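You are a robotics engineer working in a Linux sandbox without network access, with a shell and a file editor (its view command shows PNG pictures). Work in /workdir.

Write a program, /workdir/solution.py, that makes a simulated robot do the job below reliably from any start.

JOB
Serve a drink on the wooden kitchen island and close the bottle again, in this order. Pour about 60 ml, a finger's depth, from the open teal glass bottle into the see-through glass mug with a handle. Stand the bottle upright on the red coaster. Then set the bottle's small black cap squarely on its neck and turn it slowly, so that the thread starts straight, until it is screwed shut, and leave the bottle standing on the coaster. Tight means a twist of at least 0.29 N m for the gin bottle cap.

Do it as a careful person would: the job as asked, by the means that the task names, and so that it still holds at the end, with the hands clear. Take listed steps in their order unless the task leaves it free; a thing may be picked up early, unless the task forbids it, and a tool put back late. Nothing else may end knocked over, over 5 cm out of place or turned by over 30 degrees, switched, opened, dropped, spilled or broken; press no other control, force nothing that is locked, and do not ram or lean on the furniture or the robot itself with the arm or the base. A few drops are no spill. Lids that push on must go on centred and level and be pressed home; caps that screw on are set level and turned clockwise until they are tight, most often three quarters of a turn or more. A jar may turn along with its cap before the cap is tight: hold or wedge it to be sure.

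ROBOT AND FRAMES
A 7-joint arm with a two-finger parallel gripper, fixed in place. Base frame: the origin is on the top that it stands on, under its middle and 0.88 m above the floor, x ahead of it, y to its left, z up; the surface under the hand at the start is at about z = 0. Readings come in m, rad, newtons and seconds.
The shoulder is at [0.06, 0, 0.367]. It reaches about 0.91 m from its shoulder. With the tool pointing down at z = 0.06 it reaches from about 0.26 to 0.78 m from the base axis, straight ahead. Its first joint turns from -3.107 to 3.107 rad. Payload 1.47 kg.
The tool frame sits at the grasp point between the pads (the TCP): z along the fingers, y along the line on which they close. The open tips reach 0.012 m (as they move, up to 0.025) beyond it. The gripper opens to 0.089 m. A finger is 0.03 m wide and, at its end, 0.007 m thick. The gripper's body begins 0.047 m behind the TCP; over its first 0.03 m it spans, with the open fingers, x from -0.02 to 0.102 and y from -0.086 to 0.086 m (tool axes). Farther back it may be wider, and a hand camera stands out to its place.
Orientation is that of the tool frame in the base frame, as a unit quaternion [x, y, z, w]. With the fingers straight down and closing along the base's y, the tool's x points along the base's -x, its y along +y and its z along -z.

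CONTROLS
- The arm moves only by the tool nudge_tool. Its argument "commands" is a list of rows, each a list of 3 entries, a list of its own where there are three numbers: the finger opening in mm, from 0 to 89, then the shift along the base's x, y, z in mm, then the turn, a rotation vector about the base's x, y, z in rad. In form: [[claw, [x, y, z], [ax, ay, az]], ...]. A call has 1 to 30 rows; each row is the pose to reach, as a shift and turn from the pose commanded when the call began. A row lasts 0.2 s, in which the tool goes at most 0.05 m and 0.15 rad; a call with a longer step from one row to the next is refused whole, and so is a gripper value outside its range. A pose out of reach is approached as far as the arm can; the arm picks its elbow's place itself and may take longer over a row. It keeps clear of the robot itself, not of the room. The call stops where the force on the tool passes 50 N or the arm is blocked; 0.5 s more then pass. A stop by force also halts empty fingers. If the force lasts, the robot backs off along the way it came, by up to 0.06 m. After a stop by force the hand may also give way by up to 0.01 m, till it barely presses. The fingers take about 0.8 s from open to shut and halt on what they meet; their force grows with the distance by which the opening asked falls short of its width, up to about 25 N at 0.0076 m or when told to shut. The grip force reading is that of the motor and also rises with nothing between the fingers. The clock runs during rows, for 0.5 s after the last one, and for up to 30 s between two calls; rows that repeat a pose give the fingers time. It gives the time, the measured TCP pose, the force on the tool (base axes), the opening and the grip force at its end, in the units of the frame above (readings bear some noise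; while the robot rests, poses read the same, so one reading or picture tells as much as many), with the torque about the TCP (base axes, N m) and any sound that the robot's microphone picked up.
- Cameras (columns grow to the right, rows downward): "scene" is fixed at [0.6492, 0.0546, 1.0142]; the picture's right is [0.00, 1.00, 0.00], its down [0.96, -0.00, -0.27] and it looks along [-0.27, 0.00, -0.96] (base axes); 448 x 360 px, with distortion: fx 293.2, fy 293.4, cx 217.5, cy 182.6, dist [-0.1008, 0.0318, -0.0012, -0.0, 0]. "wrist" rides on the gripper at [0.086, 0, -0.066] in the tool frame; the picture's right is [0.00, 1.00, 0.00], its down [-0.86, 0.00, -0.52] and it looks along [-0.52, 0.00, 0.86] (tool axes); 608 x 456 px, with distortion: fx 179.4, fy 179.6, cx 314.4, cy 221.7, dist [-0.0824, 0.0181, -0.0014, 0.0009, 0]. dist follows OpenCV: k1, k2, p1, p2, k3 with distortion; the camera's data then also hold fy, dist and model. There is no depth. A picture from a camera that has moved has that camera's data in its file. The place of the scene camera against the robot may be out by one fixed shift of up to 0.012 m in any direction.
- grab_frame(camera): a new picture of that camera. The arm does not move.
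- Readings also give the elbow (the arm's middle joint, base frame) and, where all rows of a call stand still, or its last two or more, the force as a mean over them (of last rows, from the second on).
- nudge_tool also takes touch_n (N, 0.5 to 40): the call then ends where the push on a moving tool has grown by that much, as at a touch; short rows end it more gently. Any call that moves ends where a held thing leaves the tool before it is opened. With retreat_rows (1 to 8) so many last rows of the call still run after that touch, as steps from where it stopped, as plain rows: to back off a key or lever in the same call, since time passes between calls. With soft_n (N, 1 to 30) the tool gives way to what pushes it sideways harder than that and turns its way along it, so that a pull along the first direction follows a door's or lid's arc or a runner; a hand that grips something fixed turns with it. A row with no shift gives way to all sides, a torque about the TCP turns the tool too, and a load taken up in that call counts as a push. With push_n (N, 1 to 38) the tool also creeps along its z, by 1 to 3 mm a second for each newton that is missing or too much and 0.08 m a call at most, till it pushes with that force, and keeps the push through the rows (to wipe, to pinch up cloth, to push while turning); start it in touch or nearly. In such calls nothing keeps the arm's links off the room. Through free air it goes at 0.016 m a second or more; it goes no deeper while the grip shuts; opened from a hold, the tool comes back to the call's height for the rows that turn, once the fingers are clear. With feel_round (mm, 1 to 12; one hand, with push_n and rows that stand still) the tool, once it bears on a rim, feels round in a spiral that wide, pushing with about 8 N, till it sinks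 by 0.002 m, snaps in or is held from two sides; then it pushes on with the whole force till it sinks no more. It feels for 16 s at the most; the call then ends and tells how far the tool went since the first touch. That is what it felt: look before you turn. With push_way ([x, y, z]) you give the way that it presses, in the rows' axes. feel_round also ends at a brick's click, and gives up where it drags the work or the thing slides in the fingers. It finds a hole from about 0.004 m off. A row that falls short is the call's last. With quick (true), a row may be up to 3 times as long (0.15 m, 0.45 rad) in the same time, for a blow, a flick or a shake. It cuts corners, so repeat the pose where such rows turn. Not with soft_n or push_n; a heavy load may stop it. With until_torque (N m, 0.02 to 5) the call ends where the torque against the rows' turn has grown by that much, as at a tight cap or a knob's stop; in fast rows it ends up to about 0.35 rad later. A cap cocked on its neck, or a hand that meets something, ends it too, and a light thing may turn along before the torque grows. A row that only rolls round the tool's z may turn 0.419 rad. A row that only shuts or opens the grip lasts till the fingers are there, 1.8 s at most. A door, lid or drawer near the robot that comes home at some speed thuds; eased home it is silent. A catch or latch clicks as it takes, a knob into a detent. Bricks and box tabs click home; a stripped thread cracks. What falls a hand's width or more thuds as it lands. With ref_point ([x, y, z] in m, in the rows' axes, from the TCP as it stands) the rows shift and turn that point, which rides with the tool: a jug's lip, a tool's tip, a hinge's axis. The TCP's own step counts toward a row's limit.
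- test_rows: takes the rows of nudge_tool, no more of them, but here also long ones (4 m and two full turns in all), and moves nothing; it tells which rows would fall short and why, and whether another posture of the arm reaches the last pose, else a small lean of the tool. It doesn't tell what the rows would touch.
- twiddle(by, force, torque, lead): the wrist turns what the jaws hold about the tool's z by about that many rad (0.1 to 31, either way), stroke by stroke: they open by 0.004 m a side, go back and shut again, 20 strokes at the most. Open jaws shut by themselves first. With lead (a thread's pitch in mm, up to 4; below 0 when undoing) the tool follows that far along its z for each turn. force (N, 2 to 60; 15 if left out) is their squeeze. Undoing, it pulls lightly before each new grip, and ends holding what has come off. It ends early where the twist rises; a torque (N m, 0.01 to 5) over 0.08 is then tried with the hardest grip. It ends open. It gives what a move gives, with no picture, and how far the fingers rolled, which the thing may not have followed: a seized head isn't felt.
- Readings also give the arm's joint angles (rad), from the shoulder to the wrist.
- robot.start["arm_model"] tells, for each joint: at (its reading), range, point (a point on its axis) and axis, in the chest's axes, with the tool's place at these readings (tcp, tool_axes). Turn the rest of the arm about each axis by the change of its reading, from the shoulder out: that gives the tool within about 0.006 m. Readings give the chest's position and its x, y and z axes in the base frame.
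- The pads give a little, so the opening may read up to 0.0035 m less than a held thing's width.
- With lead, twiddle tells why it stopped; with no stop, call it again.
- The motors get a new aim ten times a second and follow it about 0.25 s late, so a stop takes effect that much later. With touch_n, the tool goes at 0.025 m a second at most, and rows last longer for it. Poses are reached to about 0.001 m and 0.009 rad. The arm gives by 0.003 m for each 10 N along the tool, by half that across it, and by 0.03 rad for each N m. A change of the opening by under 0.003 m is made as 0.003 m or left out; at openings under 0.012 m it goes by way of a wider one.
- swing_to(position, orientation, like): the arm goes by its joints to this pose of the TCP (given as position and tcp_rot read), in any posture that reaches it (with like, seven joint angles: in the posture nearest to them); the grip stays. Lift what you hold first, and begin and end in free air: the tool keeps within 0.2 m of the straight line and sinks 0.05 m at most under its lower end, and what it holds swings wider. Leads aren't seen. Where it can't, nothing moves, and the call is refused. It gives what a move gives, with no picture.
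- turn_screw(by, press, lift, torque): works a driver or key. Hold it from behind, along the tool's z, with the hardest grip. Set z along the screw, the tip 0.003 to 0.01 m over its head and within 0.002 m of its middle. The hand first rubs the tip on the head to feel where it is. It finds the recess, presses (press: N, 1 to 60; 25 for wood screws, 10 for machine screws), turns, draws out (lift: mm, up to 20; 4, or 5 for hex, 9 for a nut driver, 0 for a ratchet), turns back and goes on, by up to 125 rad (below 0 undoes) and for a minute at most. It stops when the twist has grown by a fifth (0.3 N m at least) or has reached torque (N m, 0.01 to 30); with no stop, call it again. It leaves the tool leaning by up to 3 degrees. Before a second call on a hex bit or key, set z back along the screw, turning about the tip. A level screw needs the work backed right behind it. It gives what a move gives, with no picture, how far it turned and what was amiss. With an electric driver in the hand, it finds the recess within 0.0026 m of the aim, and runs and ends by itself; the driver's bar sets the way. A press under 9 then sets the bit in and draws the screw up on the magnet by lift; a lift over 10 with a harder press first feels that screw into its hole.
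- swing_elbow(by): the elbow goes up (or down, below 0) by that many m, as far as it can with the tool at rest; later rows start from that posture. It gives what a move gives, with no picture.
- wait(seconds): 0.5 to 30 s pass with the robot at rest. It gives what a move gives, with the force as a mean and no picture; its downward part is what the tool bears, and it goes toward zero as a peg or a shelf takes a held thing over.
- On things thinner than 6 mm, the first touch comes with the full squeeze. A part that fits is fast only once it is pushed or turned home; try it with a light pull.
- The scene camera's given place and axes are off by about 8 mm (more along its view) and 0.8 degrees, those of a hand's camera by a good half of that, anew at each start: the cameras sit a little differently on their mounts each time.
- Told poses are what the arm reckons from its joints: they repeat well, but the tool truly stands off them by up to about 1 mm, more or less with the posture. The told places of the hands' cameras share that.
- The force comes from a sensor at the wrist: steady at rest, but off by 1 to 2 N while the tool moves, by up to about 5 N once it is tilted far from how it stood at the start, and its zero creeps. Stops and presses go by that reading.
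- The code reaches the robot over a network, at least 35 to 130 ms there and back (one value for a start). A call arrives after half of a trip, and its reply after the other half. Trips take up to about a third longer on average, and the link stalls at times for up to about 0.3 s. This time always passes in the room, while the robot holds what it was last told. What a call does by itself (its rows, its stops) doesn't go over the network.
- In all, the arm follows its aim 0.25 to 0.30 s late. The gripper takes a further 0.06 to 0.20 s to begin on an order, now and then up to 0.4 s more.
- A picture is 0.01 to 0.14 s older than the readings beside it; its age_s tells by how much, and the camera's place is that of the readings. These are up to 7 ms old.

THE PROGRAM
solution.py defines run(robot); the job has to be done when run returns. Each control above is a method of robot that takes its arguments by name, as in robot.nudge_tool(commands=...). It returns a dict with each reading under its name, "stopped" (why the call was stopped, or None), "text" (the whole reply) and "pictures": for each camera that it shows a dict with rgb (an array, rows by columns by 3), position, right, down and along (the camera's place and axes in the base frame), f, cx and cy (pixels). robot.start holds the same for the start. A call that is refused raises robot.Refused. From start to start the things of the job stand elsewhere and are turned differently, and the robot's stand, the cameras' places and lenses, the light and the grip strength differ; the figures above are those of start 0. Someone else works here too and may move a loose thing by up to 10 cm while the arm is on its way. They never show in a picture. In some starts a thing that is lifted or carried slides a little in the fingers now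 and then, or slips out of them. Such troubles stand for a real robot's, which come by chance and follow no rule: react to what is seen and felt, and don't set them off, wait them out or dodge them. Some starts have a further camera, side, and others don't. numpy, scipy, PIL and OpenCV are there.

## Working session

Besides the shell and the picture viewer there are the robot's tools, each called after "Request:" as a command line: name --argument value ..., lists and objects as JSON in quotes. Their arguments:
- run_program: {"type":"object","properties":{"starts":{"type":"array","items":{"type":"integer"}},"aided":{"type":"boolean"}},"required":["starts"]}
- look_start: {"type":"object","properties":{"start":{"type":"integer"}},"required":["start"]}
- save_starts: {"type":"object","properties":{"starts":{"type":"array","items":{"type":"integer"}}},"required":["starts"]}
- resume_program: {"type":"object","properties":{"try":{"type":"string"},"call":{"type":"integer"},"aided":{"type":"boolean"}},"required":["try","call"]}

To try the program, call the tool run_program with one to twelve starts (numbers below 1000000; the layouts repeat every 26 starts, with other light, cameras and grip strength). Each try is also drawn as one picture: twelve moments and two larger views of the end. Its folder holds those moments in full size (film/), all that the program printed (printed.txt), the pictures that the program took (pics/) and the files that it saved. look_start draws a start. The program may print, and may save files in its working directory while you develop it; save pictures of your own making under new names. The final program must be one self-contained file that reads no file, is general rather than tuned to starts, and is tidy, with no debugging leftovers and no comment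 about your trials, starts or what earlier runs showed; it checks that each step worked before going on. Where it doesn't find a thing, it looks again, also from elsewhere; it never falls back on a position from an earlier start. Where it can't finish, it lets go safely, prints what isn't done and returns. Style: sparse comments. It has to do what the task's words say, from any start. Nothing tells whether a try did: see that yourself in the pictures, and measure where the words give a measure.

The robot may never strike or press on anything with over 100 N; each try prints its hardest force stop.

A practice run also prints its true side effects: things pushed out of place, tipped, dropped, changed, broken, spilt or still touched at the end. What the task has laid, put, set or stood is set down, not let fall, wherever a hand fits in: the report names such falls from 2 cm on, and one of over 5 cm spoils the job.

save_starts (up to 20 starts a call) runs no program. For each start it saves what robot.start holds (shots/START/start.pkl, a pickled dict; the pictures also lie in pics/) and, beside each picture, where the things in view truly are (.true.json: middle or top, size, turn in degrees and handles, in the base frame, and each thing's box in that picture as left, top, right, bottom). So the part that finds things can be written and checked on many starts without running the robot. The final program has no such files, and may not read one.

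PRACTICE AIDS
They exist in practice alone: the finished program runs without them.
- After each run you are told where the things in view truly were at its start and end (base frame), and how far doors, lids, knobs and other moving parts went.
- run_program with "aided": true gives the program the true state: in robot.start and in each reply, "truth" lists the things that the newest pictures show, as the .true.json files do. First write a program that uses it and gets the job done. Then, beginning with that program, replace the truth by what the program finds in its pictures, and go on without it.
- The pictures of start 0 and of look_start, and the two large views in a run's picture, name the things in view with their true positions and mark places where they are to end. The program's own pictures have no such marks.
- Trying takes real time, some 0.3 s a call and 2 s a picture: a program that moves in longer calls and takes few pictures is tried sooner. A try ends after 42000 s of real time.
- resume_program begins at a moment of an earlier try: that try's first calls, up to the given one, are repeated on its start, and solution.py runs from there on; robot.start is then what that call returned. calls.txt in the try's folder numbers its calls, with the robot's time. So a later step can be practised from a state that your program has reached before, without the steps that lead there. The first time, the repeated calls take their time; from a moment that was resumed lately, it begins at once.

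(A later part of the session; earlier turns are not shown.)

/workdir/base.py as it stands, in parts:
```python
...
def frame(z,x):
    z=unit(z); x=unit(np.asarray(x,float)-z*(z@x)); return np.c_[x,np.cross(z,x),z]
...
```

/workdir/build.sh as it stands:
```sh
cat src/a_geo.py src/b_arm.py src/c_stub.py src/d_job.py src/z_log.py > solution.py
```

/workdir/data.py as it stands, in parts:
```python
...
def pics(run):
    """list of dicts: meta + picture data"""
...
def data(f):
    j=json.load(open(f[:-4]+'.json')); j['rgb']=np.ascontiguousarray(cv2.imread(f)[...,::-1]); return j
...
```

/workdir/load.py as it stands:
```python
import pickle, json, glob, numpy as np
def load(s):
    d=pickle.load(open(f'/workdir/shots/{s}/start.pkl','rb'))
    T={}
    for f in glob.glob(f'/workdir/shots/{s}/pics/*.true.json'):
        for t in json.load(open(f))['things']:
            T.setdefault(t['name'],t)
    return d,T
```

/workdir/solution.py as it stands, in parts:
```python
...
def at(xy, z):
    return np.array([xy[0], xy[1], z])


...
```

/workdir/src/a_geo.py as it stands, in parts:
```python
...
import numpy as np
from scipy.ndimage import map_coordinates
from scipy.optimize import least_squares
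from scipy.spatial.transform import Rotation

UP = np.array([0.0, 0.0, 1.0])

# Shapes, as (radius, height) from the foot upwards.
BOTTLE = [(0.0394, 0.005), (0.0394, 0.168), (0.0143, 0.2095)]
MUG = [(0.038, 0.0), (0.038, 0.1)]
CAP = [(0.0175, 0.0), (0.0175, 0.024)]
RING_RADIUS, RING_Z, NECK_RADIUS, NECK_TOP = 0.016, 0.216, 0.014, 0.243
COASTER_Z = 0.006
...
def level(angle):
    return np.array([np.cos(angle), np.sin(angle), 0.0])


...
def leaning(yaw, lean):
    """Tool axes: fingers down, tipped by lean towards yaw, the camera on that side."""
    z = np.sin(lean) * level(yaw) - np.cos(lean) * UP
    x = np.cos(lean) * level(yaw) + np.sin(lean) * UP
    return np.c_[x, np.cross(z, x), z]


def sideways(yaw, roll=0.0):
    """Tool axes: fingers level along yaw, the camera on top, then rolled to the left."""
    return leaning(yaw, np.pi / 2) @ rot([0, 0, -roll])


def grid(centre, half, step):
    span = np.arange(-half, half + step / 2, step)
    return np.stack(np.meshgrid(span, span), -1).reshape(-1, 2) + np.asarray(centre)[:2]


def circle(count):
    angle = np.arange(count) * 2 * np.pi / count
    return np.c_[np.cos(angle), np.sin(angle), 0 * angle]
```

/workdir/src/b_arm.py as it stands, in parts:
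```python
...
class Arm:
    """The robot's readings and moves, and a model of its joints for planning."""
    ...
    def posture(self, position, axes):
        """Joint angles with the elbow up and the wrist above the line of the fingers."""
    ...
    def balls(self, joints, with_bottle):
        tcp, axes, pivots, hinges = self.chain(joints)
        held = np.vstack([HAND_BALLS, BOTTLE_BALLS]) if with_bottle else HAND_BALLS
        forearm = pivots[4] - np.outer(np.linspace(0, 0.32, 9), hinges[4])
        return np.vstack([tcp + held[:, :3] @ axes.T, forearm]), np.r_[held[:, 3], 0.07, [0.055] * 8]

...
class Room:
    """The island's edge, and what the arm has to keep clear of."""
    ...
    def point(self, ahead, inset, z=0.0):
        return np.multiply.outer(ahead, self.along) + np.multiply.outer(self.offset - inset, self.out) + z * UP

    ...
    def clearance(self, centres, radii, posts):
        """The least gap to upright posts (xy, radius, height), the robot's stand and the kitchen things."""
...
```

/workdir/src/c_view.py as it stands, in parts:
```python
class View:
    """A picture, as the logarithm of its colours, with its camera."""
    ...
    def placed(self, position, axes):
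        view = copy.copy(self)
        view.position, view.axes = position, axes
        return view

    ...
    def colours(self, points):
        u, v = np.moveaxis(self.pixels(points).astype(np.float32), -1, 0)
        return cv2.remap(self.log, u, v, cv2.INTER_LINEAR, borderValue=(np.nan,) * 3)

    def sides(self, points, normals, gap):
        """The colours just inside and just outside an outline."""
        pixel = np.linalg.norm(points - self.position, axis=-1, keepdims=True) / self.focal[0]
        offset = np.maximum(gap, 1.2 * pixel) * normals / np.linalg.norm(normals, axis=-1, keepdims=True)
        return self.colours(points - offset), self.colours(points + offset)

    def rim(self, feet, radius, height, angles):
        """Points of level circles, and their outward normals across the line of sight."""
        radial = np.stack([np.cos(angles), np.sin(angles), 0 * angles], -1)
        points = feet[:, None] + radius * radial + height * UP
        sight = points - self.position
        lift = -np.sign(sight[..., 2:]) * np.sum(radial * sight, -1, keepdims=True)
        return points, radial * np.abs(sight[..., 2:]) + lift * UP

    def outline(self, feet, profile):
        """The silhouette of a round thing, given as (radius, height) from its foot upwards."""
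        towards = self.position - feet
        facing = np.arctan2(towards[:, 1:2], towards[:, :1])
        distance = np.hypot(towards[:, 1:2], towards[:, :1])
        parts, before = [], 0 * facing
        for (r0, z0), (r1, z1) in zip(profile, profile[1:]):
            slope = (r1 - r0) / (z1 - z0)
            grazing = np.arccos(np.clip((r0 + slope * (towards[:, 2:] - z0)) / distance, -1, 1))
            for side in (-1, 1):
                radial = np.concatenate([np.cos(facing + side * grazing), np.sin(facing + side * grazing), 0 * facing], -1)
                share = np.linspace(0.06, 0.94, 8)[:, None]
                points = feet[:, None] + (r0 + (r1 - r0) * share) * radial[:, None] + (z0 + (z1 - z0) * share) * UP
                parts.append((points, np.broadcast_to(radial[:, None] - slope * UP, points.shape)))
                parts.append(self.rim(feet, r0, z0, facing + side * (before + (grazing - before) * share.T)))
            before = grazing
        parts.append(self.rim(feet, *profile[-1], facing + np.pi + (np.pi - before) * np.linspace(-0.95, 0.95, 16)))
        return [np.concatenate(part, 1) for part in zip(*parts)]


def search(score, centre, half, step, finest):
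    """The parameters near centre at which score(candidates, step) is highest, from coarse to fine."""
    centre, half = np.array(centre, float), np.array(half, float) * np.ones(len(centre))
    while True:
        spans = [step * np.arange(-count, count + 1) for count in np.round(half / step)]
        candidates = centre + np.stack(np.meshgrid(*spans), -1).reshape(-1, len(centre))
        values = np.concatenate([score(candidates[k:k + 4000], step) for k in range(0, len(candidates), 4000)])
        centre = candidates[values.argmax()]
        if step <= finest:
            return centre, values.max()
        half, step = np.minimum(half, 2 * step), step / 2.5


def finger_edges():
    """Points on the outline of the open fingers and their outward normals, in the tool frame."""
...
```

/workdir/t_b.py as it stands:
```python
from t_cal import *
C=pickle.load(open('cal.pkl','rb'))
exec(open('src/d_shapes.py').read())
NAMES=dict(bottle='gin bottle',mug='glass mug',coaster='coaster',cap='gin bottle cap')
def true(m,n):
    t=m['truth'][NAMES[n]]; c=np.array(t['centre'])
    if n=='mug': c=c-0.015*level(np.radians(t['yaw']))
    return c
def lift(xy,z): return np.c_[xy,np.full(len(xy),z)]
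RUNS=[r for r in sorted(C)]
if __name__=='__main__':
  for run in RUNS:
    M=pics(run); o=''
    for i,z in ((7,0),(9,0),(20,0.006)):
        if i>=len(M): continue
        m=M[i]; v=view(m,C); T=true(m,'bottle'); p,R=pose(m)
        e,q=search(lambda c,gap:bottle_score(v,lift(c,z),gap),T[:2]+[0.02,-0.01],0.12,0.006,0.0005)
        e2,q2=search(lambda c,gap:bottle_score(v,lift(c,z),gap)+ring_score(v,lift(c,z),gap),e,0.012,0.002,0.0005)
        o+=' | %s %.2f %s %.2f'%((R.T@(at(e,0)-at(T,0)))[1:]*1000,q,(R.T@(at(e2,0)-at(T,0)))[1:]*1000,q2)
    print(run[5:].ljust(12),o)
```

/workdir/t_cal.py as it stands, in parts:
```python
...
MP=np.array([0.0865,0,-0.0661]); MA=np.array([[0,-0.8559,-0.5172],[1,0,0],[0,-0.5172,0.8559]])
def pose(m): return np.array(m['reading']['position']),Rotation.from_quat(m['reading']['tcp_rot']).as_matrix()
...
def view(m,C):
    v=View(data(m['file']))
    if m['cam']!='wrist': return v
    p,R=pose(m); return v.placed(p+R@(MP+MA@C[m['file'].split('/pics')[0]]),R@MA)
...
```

```bash
cd /workdir && cat t_plan.py | head -30; cat > t_p2.py <<'EOF'
import pickle,types,time
for f in ('a_geo','b_arm'): exec(open(f'src/{f}.py').read())
np.set_printoptions(precision=2,suppress=True,linewidth=200)
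st=pickle.load(open('shots/3/start.pkl','rb')); arm=Arm(types.SimpleNamespace(start=st))
for ry in (-0.785,0,0.785):
    room=Room(ry,0.155)
    for ahead,turn in ((0.35,-1.0),(0.35,-1.3),(0.65,-1.3),(0.65,-1.0),(0.5,-0.8),(0.75,-1.2)):
        p=room.point(ahead,-0.08,0.38); A=leaning(ry+turn,0.9); j=arm.posture(p,A)
        print(ry,ahead,turn,j,None if j is None else room.clearance(*arm.balls(j,False),[]))
import glob,json
for s in range(26):
    st=pickle.load(open(f'shots/{s}/start.pkl','rb')); t={a['name']:a for a in json.load(open(glob.glob(f'shots/{s}/pics/*scene.true.json')[0]))} if 0 else None
    print(s,st['position'],st['joint angles'])
EOF
python3 t_p2.py
```

```text
for f in ('a_geo','b_arm','c_stub','d_job'): exec(open(f'src/{f}.py').read())
from load import load
import time,sys
np.set_printoptions(precision=2,suppress=True,linewidth=200)
class Rb: pass
CAP={}
def path_check(job,poses,q,posts,wb):
    arm=job.arm; worst=1; q7=0
    for p,R in poses:
        q2=arm.solve(p,R,q)
        if q2 is None: return 'FAIL at %s'%p
        q=q2; worst=min(worst,job.room.clearance(*arm.balls(q,wb),posts)); q7=max(q7,abs(q[6]))
    return 'gap %.3f q7 %.2f q3 %.2f'%(worst,q7,q[2])
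def carry(p0,y0,r0,p1,y1,r1): return [(s[:3]+0.27*level(s[3]),sideways(*s[3:])) for s in np.linspace(np.r_[p0-0.27*level(y0),y0,r0],np.r_[p1-0.27*level(y1),y1,r1],15)]
for s in range(26):
    d,T=load(s); r=Rb(); r.start=d; job=Job(r); job.room=job.eyes.island(); t0=time.time()
    for k in ('bottle','mug','coaster'): job.place[k]=np.array(T[NAMES[k]]['centre'][:2])
    job.ring=np.array([0.098,0,0]); Y=job.room.yaw
    try:
        y,b=job.side_way(job.place['bottle']); yp=job.pour_way(); yc,bc=job.side_way(job.place['coaster'])
        p0=at(job.place['bottle'],CARRY_Z); p1,yw=job.watch_pose(); p2=at(job.pour_pose(yp,0.9)[0],CARRY_Z); p3=at(job.place['coaster'],CARRY_Z)-min(bc,0.1)*level(yc)
        c1=path_check(job,carry(p0,y,0,p1,yw,0.9)+carry(p1,yw,0.9,at(p2,0.24),yp,0.9),job.arm.posture(p0,sideways(y)),[],True)
        c2=path_check(job,carry(p2,yp,0.9,p3,yc,0),job.arm.posture(p2,sideways(yp,0.9)),[],True)
        job.place['bottle']=job.place['coaster']; job.place['cap']=job.room.point(0.77,0.13)[:2]
        cw=job.cap_way()
        print(s,'watch %.1f'%(yw-Y),'grasp %.1f %.2f pour %.1f place %.1f %.2f'%(y-Y,b,yp-Y,yc-Y,bc),'|',c1,'|',c2,'| cap',np.array([cw[0]-bearing(job.place['cap']),cw[1]]),'%.1fs'%(time.time()-t0))
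    except Failed as e: print(s,'failed',e)
-0.785 0.35 -1.0 [ 0.03 -0.17  0.23  2.23 -0.74  1.57  2.22] 0.16879163874421035
-0.785 0.35 -1.3 [ 0.03  0.    0.19  2.03 -0.64  1.76  2.39] 0.19895773879440753
-0.785 0.65 -1.3 [-0.16  0.82 -0.03  0.91 -0.82  1.73  1.9 ] 0.19917886381821126
-0.785 0.65 -1.0 [-0.18  0.53 -0.01  1.38 -0.92  1.38  1.86] 0.2080024186872091
-0.785 0.5 -0.8 [-0.16  0.01  0.13  2.07 -0.97  1.25  1.98] 0.19352937908843587
-0.785 0.75 -1.2 None None
0 0.35 -1.0 [ 0.94 -0.06  0.2   2.11 -0.71  1.65  2.29] 0.12118136903818097
0 0.35 -1.3 [ 0.93  0.1   0.16  1.91 -0.6   1.83  2.45] 0.14114701070923075
0 0.65 -1.3 None None
0 0.65 -1.0 [ 0.68  0.58 -0.01  1.31 -0.9   1.45  1.88] 0.20351828293716
0 0.5 -0.8 [ 0.74  0.08  0.12  1.99 -0.94  1.34  2.02] 0.1665993720920453
0 0.75 -1.2 None None
0.785 0.35 -1.0 [ 1.78  0.09  0.16  1.94 -0.73  1.69  2.29] -0.005636217211847067
0.785 0.35 -1.3 [ 1.77  0.25  0.12  1.71 -0.61  1.88  2.44] 0.011500180563917071
0.785 0.65 -1.3 None None
0.785 0.65 -1.0 [ 1.53  0.78 -0.05  1.   -0.86  1.55  1.81] 0.1053288502792086
0.785 0.5 -0.8 [ 1.6   0.22  0.08  1.81 -0.93  1.39  2.01] 0.050161962368514605
0.785 0.75 -1.2 None None
0 [0.4409, -0.0342, 0.4152] [1.328, -0.817, -0.974, 2.07, -0.649, 1.602, -2.627]
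1 [0.3564, -0.2593, 0.4422] [-0.688, -0.286, -0.026, 2.004, -0.007, 1.424, 2.429]
2 [0.3428, -0.3112, 0.4218] [-0.881, -0.201, 0.044, 1.983, 0.009, 1.36, 2.3]
3 [0.3642, 0.1437, 0.4158] [1.187, -0.599, -0.559, 2.234, -0.305, 1.44, -2.389]
4 [0.3158, -0.0542, 0.4664] [-1.333, -0.993, 0.571, 2.208, 0.485, 1.815, 2.272]
5 [0.3499, 0.1606, 0.3884] [1.049, -0.564, -0.429, 2.33, -0.23, 1.339, -2.405]
6 [0.3874, 0.0568, 0.3812] [1.279, -0.817, -0.803, 2.316, -0.555, 1.477, -2.423]
7 [0.3532, -0.0888, 0.4053] [-1.868, -1.295, 0.792, 2.255, 0.824, 1.93, 1.908]
8 [0.3967, -0.2393, 0.3814] [-0.869, -0.227, 0.23, 2.117, 0.052, 1.244, 2.478]
9 [0.373, -0.0261, 0.3802] [1.204, -1.045, -0.834, 2.34, -0.698, 1.639, -2.499]
10 [0.414, -0.1447, 0.4615] [-0.726, -0.333, 0.276, 1.977, 0.089, 1.485, 2.669]
11 [0.3922, -0.1691, 0.4413] [-0.695, -0.365, 0.183, 2.07, 0.065, 1.431, 2.608]
12 [0.4248, 0.1827, 0.4054] [1.339, -0.344, -0.749, 2.061, -0.237, 1.346, -2.468]
13 [0.3749, 0.1125, 0.3873] [1.239, -0.677, -0.682, 2.311, -0.412, 1.405, -2.395]
14 [0.3746, -0.0052, 0.3956] [1.278, -1.028, -0.812, 2.299, -0.675, 1.667, -2.44]
15 [0.3575, -0.0902, 0.4203] [-0.592, -0.593, 0.218, 2.293, 0.124, 1.431, 2.716]
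16 [0.3999, -0.0038, 0.46] [-1.45, -0.953, 0.815, 2.04, 0.656, 1.808, 2.421]
17 [0.3825, 0.084, 0.4308] [1.388, -0.791, -0.754, 2.173, -0.508, 1.6, -2.353]
18 [0.4193, 0.005, 0.4835] [1.513, -0.878, -0.855, 1.911, -0.646, 1.84, -2.454]
19 [0.3152, -0.0576, 0.4723] [-1.375, -0.997, 0.572, 2.187, 0.492, 1.836, 2.243]
20 [0.3762, -0.0962, 0.4028] [-1.716, -1.068, 0.859, 2.227, 0.737, 1.731, 2.077]
21 [0.2987, 0.1156, 0.4693] [1.03, -0.771, -0.342, 2.225, -0.237, 1.656, -2.382]
22 [0.2841, 0.27, 0.4826] [0.737, -0.414, 0.106, 1.993, 0.042, 1.559, -2.309]
23 [0.3635, 0.2283, 0.4733] [1.171, -0.36, -0.417, 1.944, -0.145, 1.527, -2.356]
24 [0.4052, -0.1705, 0.4653] [-0.777, -0.316, 0.257, 1.953, 0.084, 1.499, 2.601]
25 [0.3255, 0.2261, 0.4595] [0.808, -0.433, -0.079, 2.077, -0.033, 1.494, -2.403]
```

```bash
cd /workdir && cat > t_m.py <<'EOF'
from t_b import *
def loc(f,V,c,reach,z=0,fin=0.0012): return search(lambda c,gap:sum(f(v,lift(c,z),gap) for v in V)/len(V),c,reach,0.006,fin)
def other(f,V,T):
    g=grid(T,0.13,0.004); g=g[np.linalg.norm(g-T[:2],axis=1)>0.04]
    s=sum(f(v,lift(g,0),0.003) for v in V)/len(V); return s.max()
for run in RUNS:
    M=pics(run)
    if len(M)<19: continue
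    Tc=true(M[8],'coaster'); sv=view(M[8],C); e,q=loc(coaster_score,[sv],Tc[:2],0.05); sh=at(Tc[:2]-e,0)
    def vw(i):
        v=view(M[i],C); return v if M[i]['cam']=='wrist' else v.placed(v.position+sh,v.axes)
    o=''
    for n,f,I in (('mug',mug_score,[(13,),(14,),(15,),(16,),(8,)]),('coaster',coaster_score,[(18,)]),('bottle',bottle_score,[(8,)]),('cap',cap_score,[(18,)])):
        o+=' '+n[:2]
        for ii in I:
            T=true(M[ii[0]],n); V=[vw(i) for i in ii]; e,q=loc(f,V,T[:2]+0.002,0.12)
            o+=' |%s %.2f/%.2f'%(np.round((e-T[:2])*1000).astype(int),q,other(f,V,T))
    print(run[5:].ljust(12),o)
EOF
python3 t_m.py
```

```text
017_start1    mu |[-5 -4] 0.62/0.30 |[-6 -2] 0.95/0.24 |[-3 -2] 0.40/0.45 |[-5 -2] 0.94/0.45 |[-6 -2] 0.95/0.29 co |[0 0] 0.90/0.31 bo |[-4 -6] 0.44/0.36 ca |[ 3 -4] 0.74/0.20
017_start14   mu |[ 0 -5] 0.68/0.25 |[0 1] 0.86/0.38 |[-2 -3] 0.43/0.24 |[-2  2] 0.79/0.35 |[-1  1] 0.86/0.31 co |[1 1] 0.87/0.45 bo |[ -6 -22] 0.46/0.23 ca |[1 7] 0.67/0.12
018_start11   mu |[-3 -4] 0.60/0.36 |[-1 -2] 0.65/0.45 |[-3 -3] 0.45/0.25 |[ 0 -2] 0.64/0.48 |[44 76] 0.55/0.53 co |[ 0 -1] 0.80/0.44 bo |[-3 -1] 0.36/0.14 ca |[ 0 -1] 0.64/0.19
018_start15   mu |[-10   0] 0.44/0.32 |[-3 -1] 0.42/0.35 |[-70   3] 0.23/0.29 |[38 69] 0.38/0.37 |[  1 105] 0.48/0.47 co |[1 0] 0.83/0.39 bo |[15  3] 0.33/0.23 ca |[2 2] 0.64/0.22
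018_start19   mu |[-4 -3] 0.56/0.31 |[-88  70] 0.41/0.40 |[-27  79] 0.20/0.32 |[76 76] 0.37/0.35 |[-71  75] 0.45/0.45 co |[ 1 -1] 0.85/0.46 bo |[ 7 27] 0.53/0.34 ca |[-4  3] 0.68/0.17
018_start2    mu |[ 0 -3] 0.79/0.30 |[1 1] 0.68/0.29 |[-69  74] 0.24/0.23 |[2 1] 0.70/0.26 |[1 1] 0.66/0.31 co |[1 1] 0.85/0.37 bo |[21 26] 0.35/0.24 ca |[-2  2] 0.73/0.27
018_start23   mu |[-2 -4] 0.62/0.32 |[-2 -3] 0.84/0.36 |[-39 115] 0.20/0.28 |[-28 -26] 0.24/0.30 |[-2 -3] 0.86/0.32 co |[0 0] 0.84/0.34 bo |[0 1] 0.37/0.24 ca |[2 2] 0.64/0.22
018_start4    mu |[-3 -2] 0.54/0.26 |[1 2] 0.78/0.33 |[-2 -1] 0.31/0.17 |[1 2] 0.76/0.31 |[1 2] 0.80/0.32 co |[0 1] 0.86/0.38 bo |[ 3 47] 0.34/0.34 ca |[0 1] 0.68/0.24
018_start5    mu |[-4 -3] 0.64/0.37 |[-2  1] 0.89/0.33 |[-4 -1] 0.39/0.22 |[-1  0] 0.75/0.36 |[-2  0] 0.91/0.22 co |[0 0] 0.83/0.30 bo |[ 8 27] 0.35/0.21 ca |[1 0] 0.66/0.22
018_start7    mu |[-6 -4] 0.72/0.33 |[3 0] 0.82/0.32 |[-4  0] 0.39/0.21 |[ 3 -3] 0.62/0.38 |[3 1] 0.87/0.34 co |[0 2] 0.85/0.50 bo |[ 8 -5] 0.51/0.25 ca |[-3  0] 0.72/0.24
018_start8    mu |[-3 -2] 0.60/0.26 |[-1  1] 0.78/0.27 |[-41 123] 0.21/0.25 |[-1  1] 0.47/0.29 |[0 2] 0.81/0.24 co |[1 0] 0.83/0.34 bo |[ 1 -5] 0.43/0.24 ca |[-1 -3] 0.63/0.21
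018_start9    mu |[-3 -4] 0.62/0.46 |[-2 -2] 0.84/0.46 |[-3 -1] 0.29/0.24 |[-2 -2] 0.82/0.32 |[-3 -2] 0.85/0.34 co |[-1  0] 0.88/0.31 bo |[-1 -2] 0.39/0.35 ca |[-3 -2] 0.73/0.21
```

```bash
cd /workdir && mkdir -p old && cp -r src old/src1 && rm src/c_stub.py src/d_job.py && python3 - <<'EOF'
s=open('src/a_geo.py').read()
s=s.replace("from scipy.ndimage import map_coordinates\nfrom scipy.optimize import least_squares\n","")
s=s.replace("RING_RADIUS, RING_Z, NECK_RADIUS, NECK_TOP = 0.016, 0.216, 0.014, 0.243","NECK_RADIUS, NECK_TOP, RING_Z = 0.0135, 0.243, 0.217")
open('src/a_geo.py','w').write(s)
s=open('src/c_view.py').read()
a=s.index('    def outline'); b=s.index('\n\ndef search')
s=s[:a]+'''    def outline(self, feet, profile):
        """Points and normals on the silhouettes of round things, and which of them show."""
        towards = self.position - feet
        facing = np.arctan2(towards[:, 1:2], towards[:, :1])
        distance = np.hypot(towards[:, 1:2], towards[:, :1])
        share = np.linspace(0.06, 0.94, 8)
        parts, before = [], 0 * facing
        for (r0, z0), (r1, z1) in zip(profile, profile[1:]):
            slope = (r1 - r0) / (z1 - z0)
            grazing = np.arccos(np.clip((r0 + slope * (towards[:, 2:] - z0)) / distance, -1, 1))
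            for side in (-1, 1):
                flank = self.rim(feet, r0 + (r1 - r0) * share, z0 + (z1 - z0) * share, facing + side * grazing)[0]
                normals = level(facing + side * grazing + 0 * share) - slope * UP
                parts.append((flank, normals, np.repeat(np.sin(grazing) > 0.05, 8, 1)))
                arc = self.rim(feet, r0, z0, facing + side * (before + (grazing - before) * share))
                parts.append((*arc, np.repeat(grazing - before > 0.05, 8, 1)))
            before = grazing
        top = self.rim(feet, *profile[-1], facing + np.pi + (np.pi - before) * np.linspace(-0.95, 0.95, 16))
        parts.append((*top, np.repeat(before < 3, 16, 1)))
        return [np.concatenate(part, 1) for part in zip(*parts)]
'''+s[b:]
s=s.replace('''        radial = np.stack([np.cos(angles), np.sin(angles), 0 * angles], -1)
        points = feet[:, None] + radius * radial + height * UP
''','''        radial = level(angles)
        points = feet[:, None] + np.expand_dims(radius, -1) * radial + np.expand_dims(height, -1) * UP
''')
open('src/c_view.py','w').write(s)
s=open('src/a_geo.py').read()
s=s.replace("return np.array([np.cos(angle), np.sin(angle), 0.0])","return np.stack([np.cos(angle), np.sin(angle), 0.0 * angle], -1)")
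s=s[:s.index('\n\ndef circle')]
s=s.replace("UP = np.array([0.0, 0.0, 1.0])\n","UP = np.array([0.0, 0.0, 1.0])\nALL_ROUND = np.arange(32) * np.pi / 16\n")
open('src/a_geo.py','w').write(s)
EOF
cat > src/d_shapes.py <<'EOF'


def soft_mean(values, weights=None):
    return np.average(np.nan_to_num(np.tanh(values)), -1, weights)


def outline_step(view, feet, profile, gap):
    points, normals, shown = view.outline(feet, profile)
    inside, outside = view.sides(points, normals, gap)
    return inside - outside, shown


def bottle_score(view, feet, gap):
    step, shown = outline_step(view, feet, BOTTLE, gap)
    return soft_mean(step @ [-4, 4, 0], shown)


def mug_score(view, feet, gap):
    step, shown = outline_step(view, feet, MUG, gap)
    return soft_mean(step @ [-1.5, -1.5, -1.5] - 6 * np.abs(step @ [1, -1, 0]), shown)


def cap_score(view, feet, gap):
    step, shown = outline_step(view, feet, CAP, gap)
    return soft_mean(step @ [-1.2, 0, 0], shown)


def coaster_score(view, feet, gap):
    inside, outside = (view.colours(view.rim(feet, radius, COASTER_Z, ALL_ROUND)[0])
                       for radius in (0.044 - gap, 0.064 + gap))
    return soft_mean((inside - outside) @ [3, -3, 0])


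def neck_score(view, feet, gap):
    """The inner edge of the dark ring round the neck, seen from above."""
    inside, outside = view.sides(*view.rim(feet, NECK_RADIUS, RING_Z + 0.001, ALL_ROUND), gap)
    return soft_mean((inside - outside) @ [1, 1, 0])


def ring_score(view, feet, gap):
    """The same ring as a dark band, seen from close by."""
    points, normals = view.rim(feet, 0.015, RING_Z, ALL_ROUND)
    band, around = view.sides(points, normals, 0.0012 - gap), view.sides(points, normals, 0.0012 + gap)
    return sum(soft_mean(1.5 * (light - dark)[..., 1]) for dark, light in zip(band, around)) / 2


SCORES = {"coaster": coaster_score, "bottle": bottle_score, "cap": cap_score, "mug": mug_score}
EOF
cat > src/e_eyes.py <<'EOF'


class Eyes:
    """The cameras. The open fingers tell where the wrist camera truly sits on its mount."""

    def __init__(self, arm):
        self.arm = arm
        view = View(arm.robot.start["pictures"]["wrist"])
        self.mount, self.mount_axes = arm.axes.T @ (view.position - arm.position), arm.axes.T @ view.axes
        self.wrist_shift, self.scene_shift, self.finger_fit = np.zeros(3), np.zeros(3), -1

    def grab(self, camera):
        return View(self.arm.robot.grab_frame(camera=camera)["pictures"][camera])

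    def calibrate(self, view):
        points, normals = finger_edges()

        def score(shifts, gap):
            inside, outside = view.sides(points - (shifts @ view.axes.T)[:, None], normals, gap)
            return soft_mean((outside - inside) @ [1.5, 0, -0.75])

        shift, fit = search(score, [0, 0, 0.012], [0.014, 0.014, 0.024], 0.002, 0.0002)
        if fit > self.finger_fit:
            self.wrist_shift, self.finger_fit = view.axes @ shift, fit

    def wrist(self, pose=None):
        """A new picture of the wrist camera, with the tool where it is or at the pose given."""
        view = self.grab("wrist")
        if self.arm.width > 0.088:
            self.calibrate(view.placed(self.mount, self.mount_axes))
        position, axes = pose or (self.arm.position, self.arm.axes)
        return view.placed(position + axes @ (self.mount + self.wrist_shift), axes @ self.mount_axes)

    def scene(self):
        view = self.grab("scene")
        return view.placed(view.position + self.scene_shift, view.axes)

    def island(self):
        """The island's edge, where its yellow wood meets the floor."""
        yaws, offsets = (a.ravel() for a in np.meshgrid(np.arange(-1.2, 1.2, 0.025), np.arange(0, 0.36, 0.008)))
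        out = level(yaws + np.pi / 2)[:, None]
        edges = level(yaws)[:, None] * np.linspace(0.25, 0.9, 20)[:, None] + out * offsets[:, None, None]
        steps = [view.colours(edges - gap * out) - view.colours(edges + gap * out)
                 for view in (self.wrist(), self.scene()) for gap in (0.01, 0.03)]
        best = np.nan_to_num(np.clip(np.array(steps) @ [0, 1, -1], -0.2, 0.2)).mean((0, 2)).argmax()
        return Room(yaws[best], offsets[best])

    def held_ring(self, expected):
        """Where the neck ring of the held bottle is, in the tool frame."""
        axes = sideways(0.0)
        view, foot = self.wrist((np.zeros(3), axes)), axes @ expected - RING_Z * UP

        def score(feet, gap):
            doubt = 10 * np.linalg.norm(feet - foot, axis=1)
            return 2 * bottle_score(view, feet, gap) + ring_score(view, feet, gap) - doubt

        foot = search(score, foot - 0.014 * UP, [0.018, 0.002, 0.022], 0.002, 0.0004)[0]
        return axes.T @ (foot + RING_Z * UP) * [1, 0, 1]
EOF
cat > t_c.py <<'EOF'
from t_b import *
import types
exec(open('src/e_eyes.py').read())
def loc(f,V,c,reach,z=0,step=0.006,fin=0.0005): return search(lambda c,gap:sum(f(v,lift(c,z),gap) for v in V)/len(V),c,reach,step,fin)
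for run in RUNS:
    M=pics(run); o=''
    for i,z in ((3,0),(5,0),(7,0),(8,0),(9,0),(20,0.006),(30,0.006)):
        if i>=len(M): continue
        m=M[i]; v=view(m,C); T=true(m,'bottle')
        e,q=loc(bottle_score,[v],T[:2]+[0.02,-0.01],0.12,z)
        o+=' %s %.2f'%(np.round((e-T[:2])*1000).astype(int),q)
    ring=np.array([0.099,0,0])
    for i in (11,12,15,19):
        if i>=len(M): continue
        m=M[i]; p,R=pose(m); E=Eyes.__new__(Eyes); E.arm=types.SimpleNamespace(width=0.08); E.grab=lambda c:View(data(m['file']))
        E.mount,E.mount_axes,E.wrist_shift=MP,MA,MA@C[run]
        ring=E.held_ring(ring); o+=' |%s'%np.round((ring-R.T@(true(m,'bottle')-p)-[0.0955,0,0])*1000)[[0,2]].astype(int)
    for i in (33,34,35):
        if i>=len(M): continue
        m=M[i]; v=view(m,C); T=true(m,'cap'); e,q=loc(cap_score,[v],T[:2],0.05,T[2]-0.012,0.004)
        o+=' K%s %.2f'%(np.round((e-T[:2])*1000,1),q)
    print(run[5:].ljust(12),o)
EOF
python3 t_c.py
```

```text
017_start1    [ 9 -7] 0.61 [ 1 -8] 0.42 [ 0 -1] 0.49 [-13  15] 0.79 [-2  4] 0.39 [-1  0] 0.53 [1 0] 0.72 |[4 1] |[ 9 11] |[-1 -2] |[ 2 -2] K[2.8 0.4] 0.53 K[-3.7  2. ] 0.59 K[1.3 2.4] 0.46
017_start14   [1 1] 0.59 [2 0] 0.67 [ 3 -1] 0.59 [-2 -9] 0.82 [ 2 -1] 0.37 [ 1 -2] 0.60 [1 0] 0.61 |[1 0] |[2 1] |[1 1] |[1 2] K[ 2.3 -1.2] 0.53 K[-3.6  1.3] 0.51 K[2. 0.] 0.36
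018_start11   [-3 -1] 0.59 [0 1] 0.57 [ 0 -1] 0.57 [ -3 -14] 0.75 [0 0] 0.48 [0 0] 0.55 [-2  0] 0.70 |[ 1 -1] |[0 0] |[1 1] |[ 1 -1] K[2.6 0. ] 0.50 K[-2.8  1.8] 0.52 K[15.7 30.1] 0.29
018_start12   [ 0 -5] 0.54 [-18   1] 0.48 [-1 -3] 0.64 [18  2] 0.63 [-1 -2] 0.56 |[3 3]
018_start15   [ 3 -2] 0.64 [ 3 -1] 0.59 [ 1 -2] 0.62 [15 16] 0.79 [ 0 -1] 0.52 [-1 -1] 0.63 [ 3 -4] 0.68 |[1 2] |[0 2] |[1 5] |[1 3] K[ 3.1 -2.7] 0.39 K[-1.7  3.2] 0.54 K[3. 0.] 0.45
018_start19   [-2 -1] 0.63 [-1 -1] 0.65 [0 2] 0.53 [ 4 14] 0.84 [-1  2] 0.45 [-3  1] 0.56 [-1  0] 0.61 |[0 1] |[0 1] |[0 1] |[ 0 -1] K[ 2.4 -0.3] 0.51 K[-34.5  26.8] 0.26 K[1.3 1.6] 0.49
018_start2    [0 2] 0.64 [2 1] 0.41 [4 0] 0.61 [-14   0] 0.87 [2 2] 0.43 [ 2 -2] 0.64 [0 1] 0.71 |[1 1] |[0 1] |[1 1] |[1 1] K[3.  0.6] 0.52 K[-3.4  1. ] 0.55 K[-0.6  2. ] 0.34
018_start20  
018_start23   [-3  2] 0.50 [ 7 -2] 0.30 [2 1] 0.56 [ 7 16] 0.79 [0 2] 0.44 [3 0] 0.60 [-1  1] 0.46 |[0 1] |[1 1] |[1 1] |[ 1 -1] K[2.5 3.4] 0.42 K[-2.8 -2.6] 0.41 K[ 12.6 -38.9] 0.22
018_start4    [-5  2] 0.62 [ -4 -17] 0.39 [-1  0] 0.51 [-20  -7] 0.83 [0 1] 0.43 [0 0] 0.55 |[0 2] |[0 1] |[1 1] |[1 0]
018_start5    [-1 -2] 0.56 [ 1 -3] 0.36 [ 0 -3] 0.52 [15 -2] 0.83 [ 0 -2] 0.40 [ 1 -3] 0.61 [ 0 -1] 0.63 |[0 4] |[1 2] |[1 4] |[0 2] K[ 3.6 -0.6] 0.48 K[-4.  0.] 0.55 K[-34.9 -33.6] 0.27
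018_start7    [ 7 -2] 0.58 [1 1] 0.51 [-1 -1] 0.65 [  5 -20] 0.70 [-2 -1] 0.51 [-2 -3] 0.70 [0 0] 0.60 |[-2  1] |[-1  3] |[-1  2] |[-2  1] K[5.6 1.3] 0.47 K[-6.2  2.5] 0.54 K[14.2 35. ] 0.25
018_start8    [10 -1] 0.62 [3 0] 0.76 [2 2] 0.50 [  5 -10] 0.72 [1 3] 0.39 [1 0] 0.49 [0 1] 0.60 |[ 1 -2] |[ 0 -1] |[ 1 -2] |[ 1 -2] K[2.6 1.3] 0.55 K[-2.4  1.2] 0.58 K[-41.2 -36.3] 0.26
018_start9    [-1  2] 0.61 [ 1 -2] 0.41 [ 1 -2] 0.51 [2 8] 0.78 [0 0] 0.39 [1 1] 0.58 [3 1] 0.68 |[0 2] |[0 2] |[0 1] |[0 1] K[ 4.  -0.6] 0.47 K[-4.6 -0.3] 0.53 K[1.8 1.8] 0.48
```

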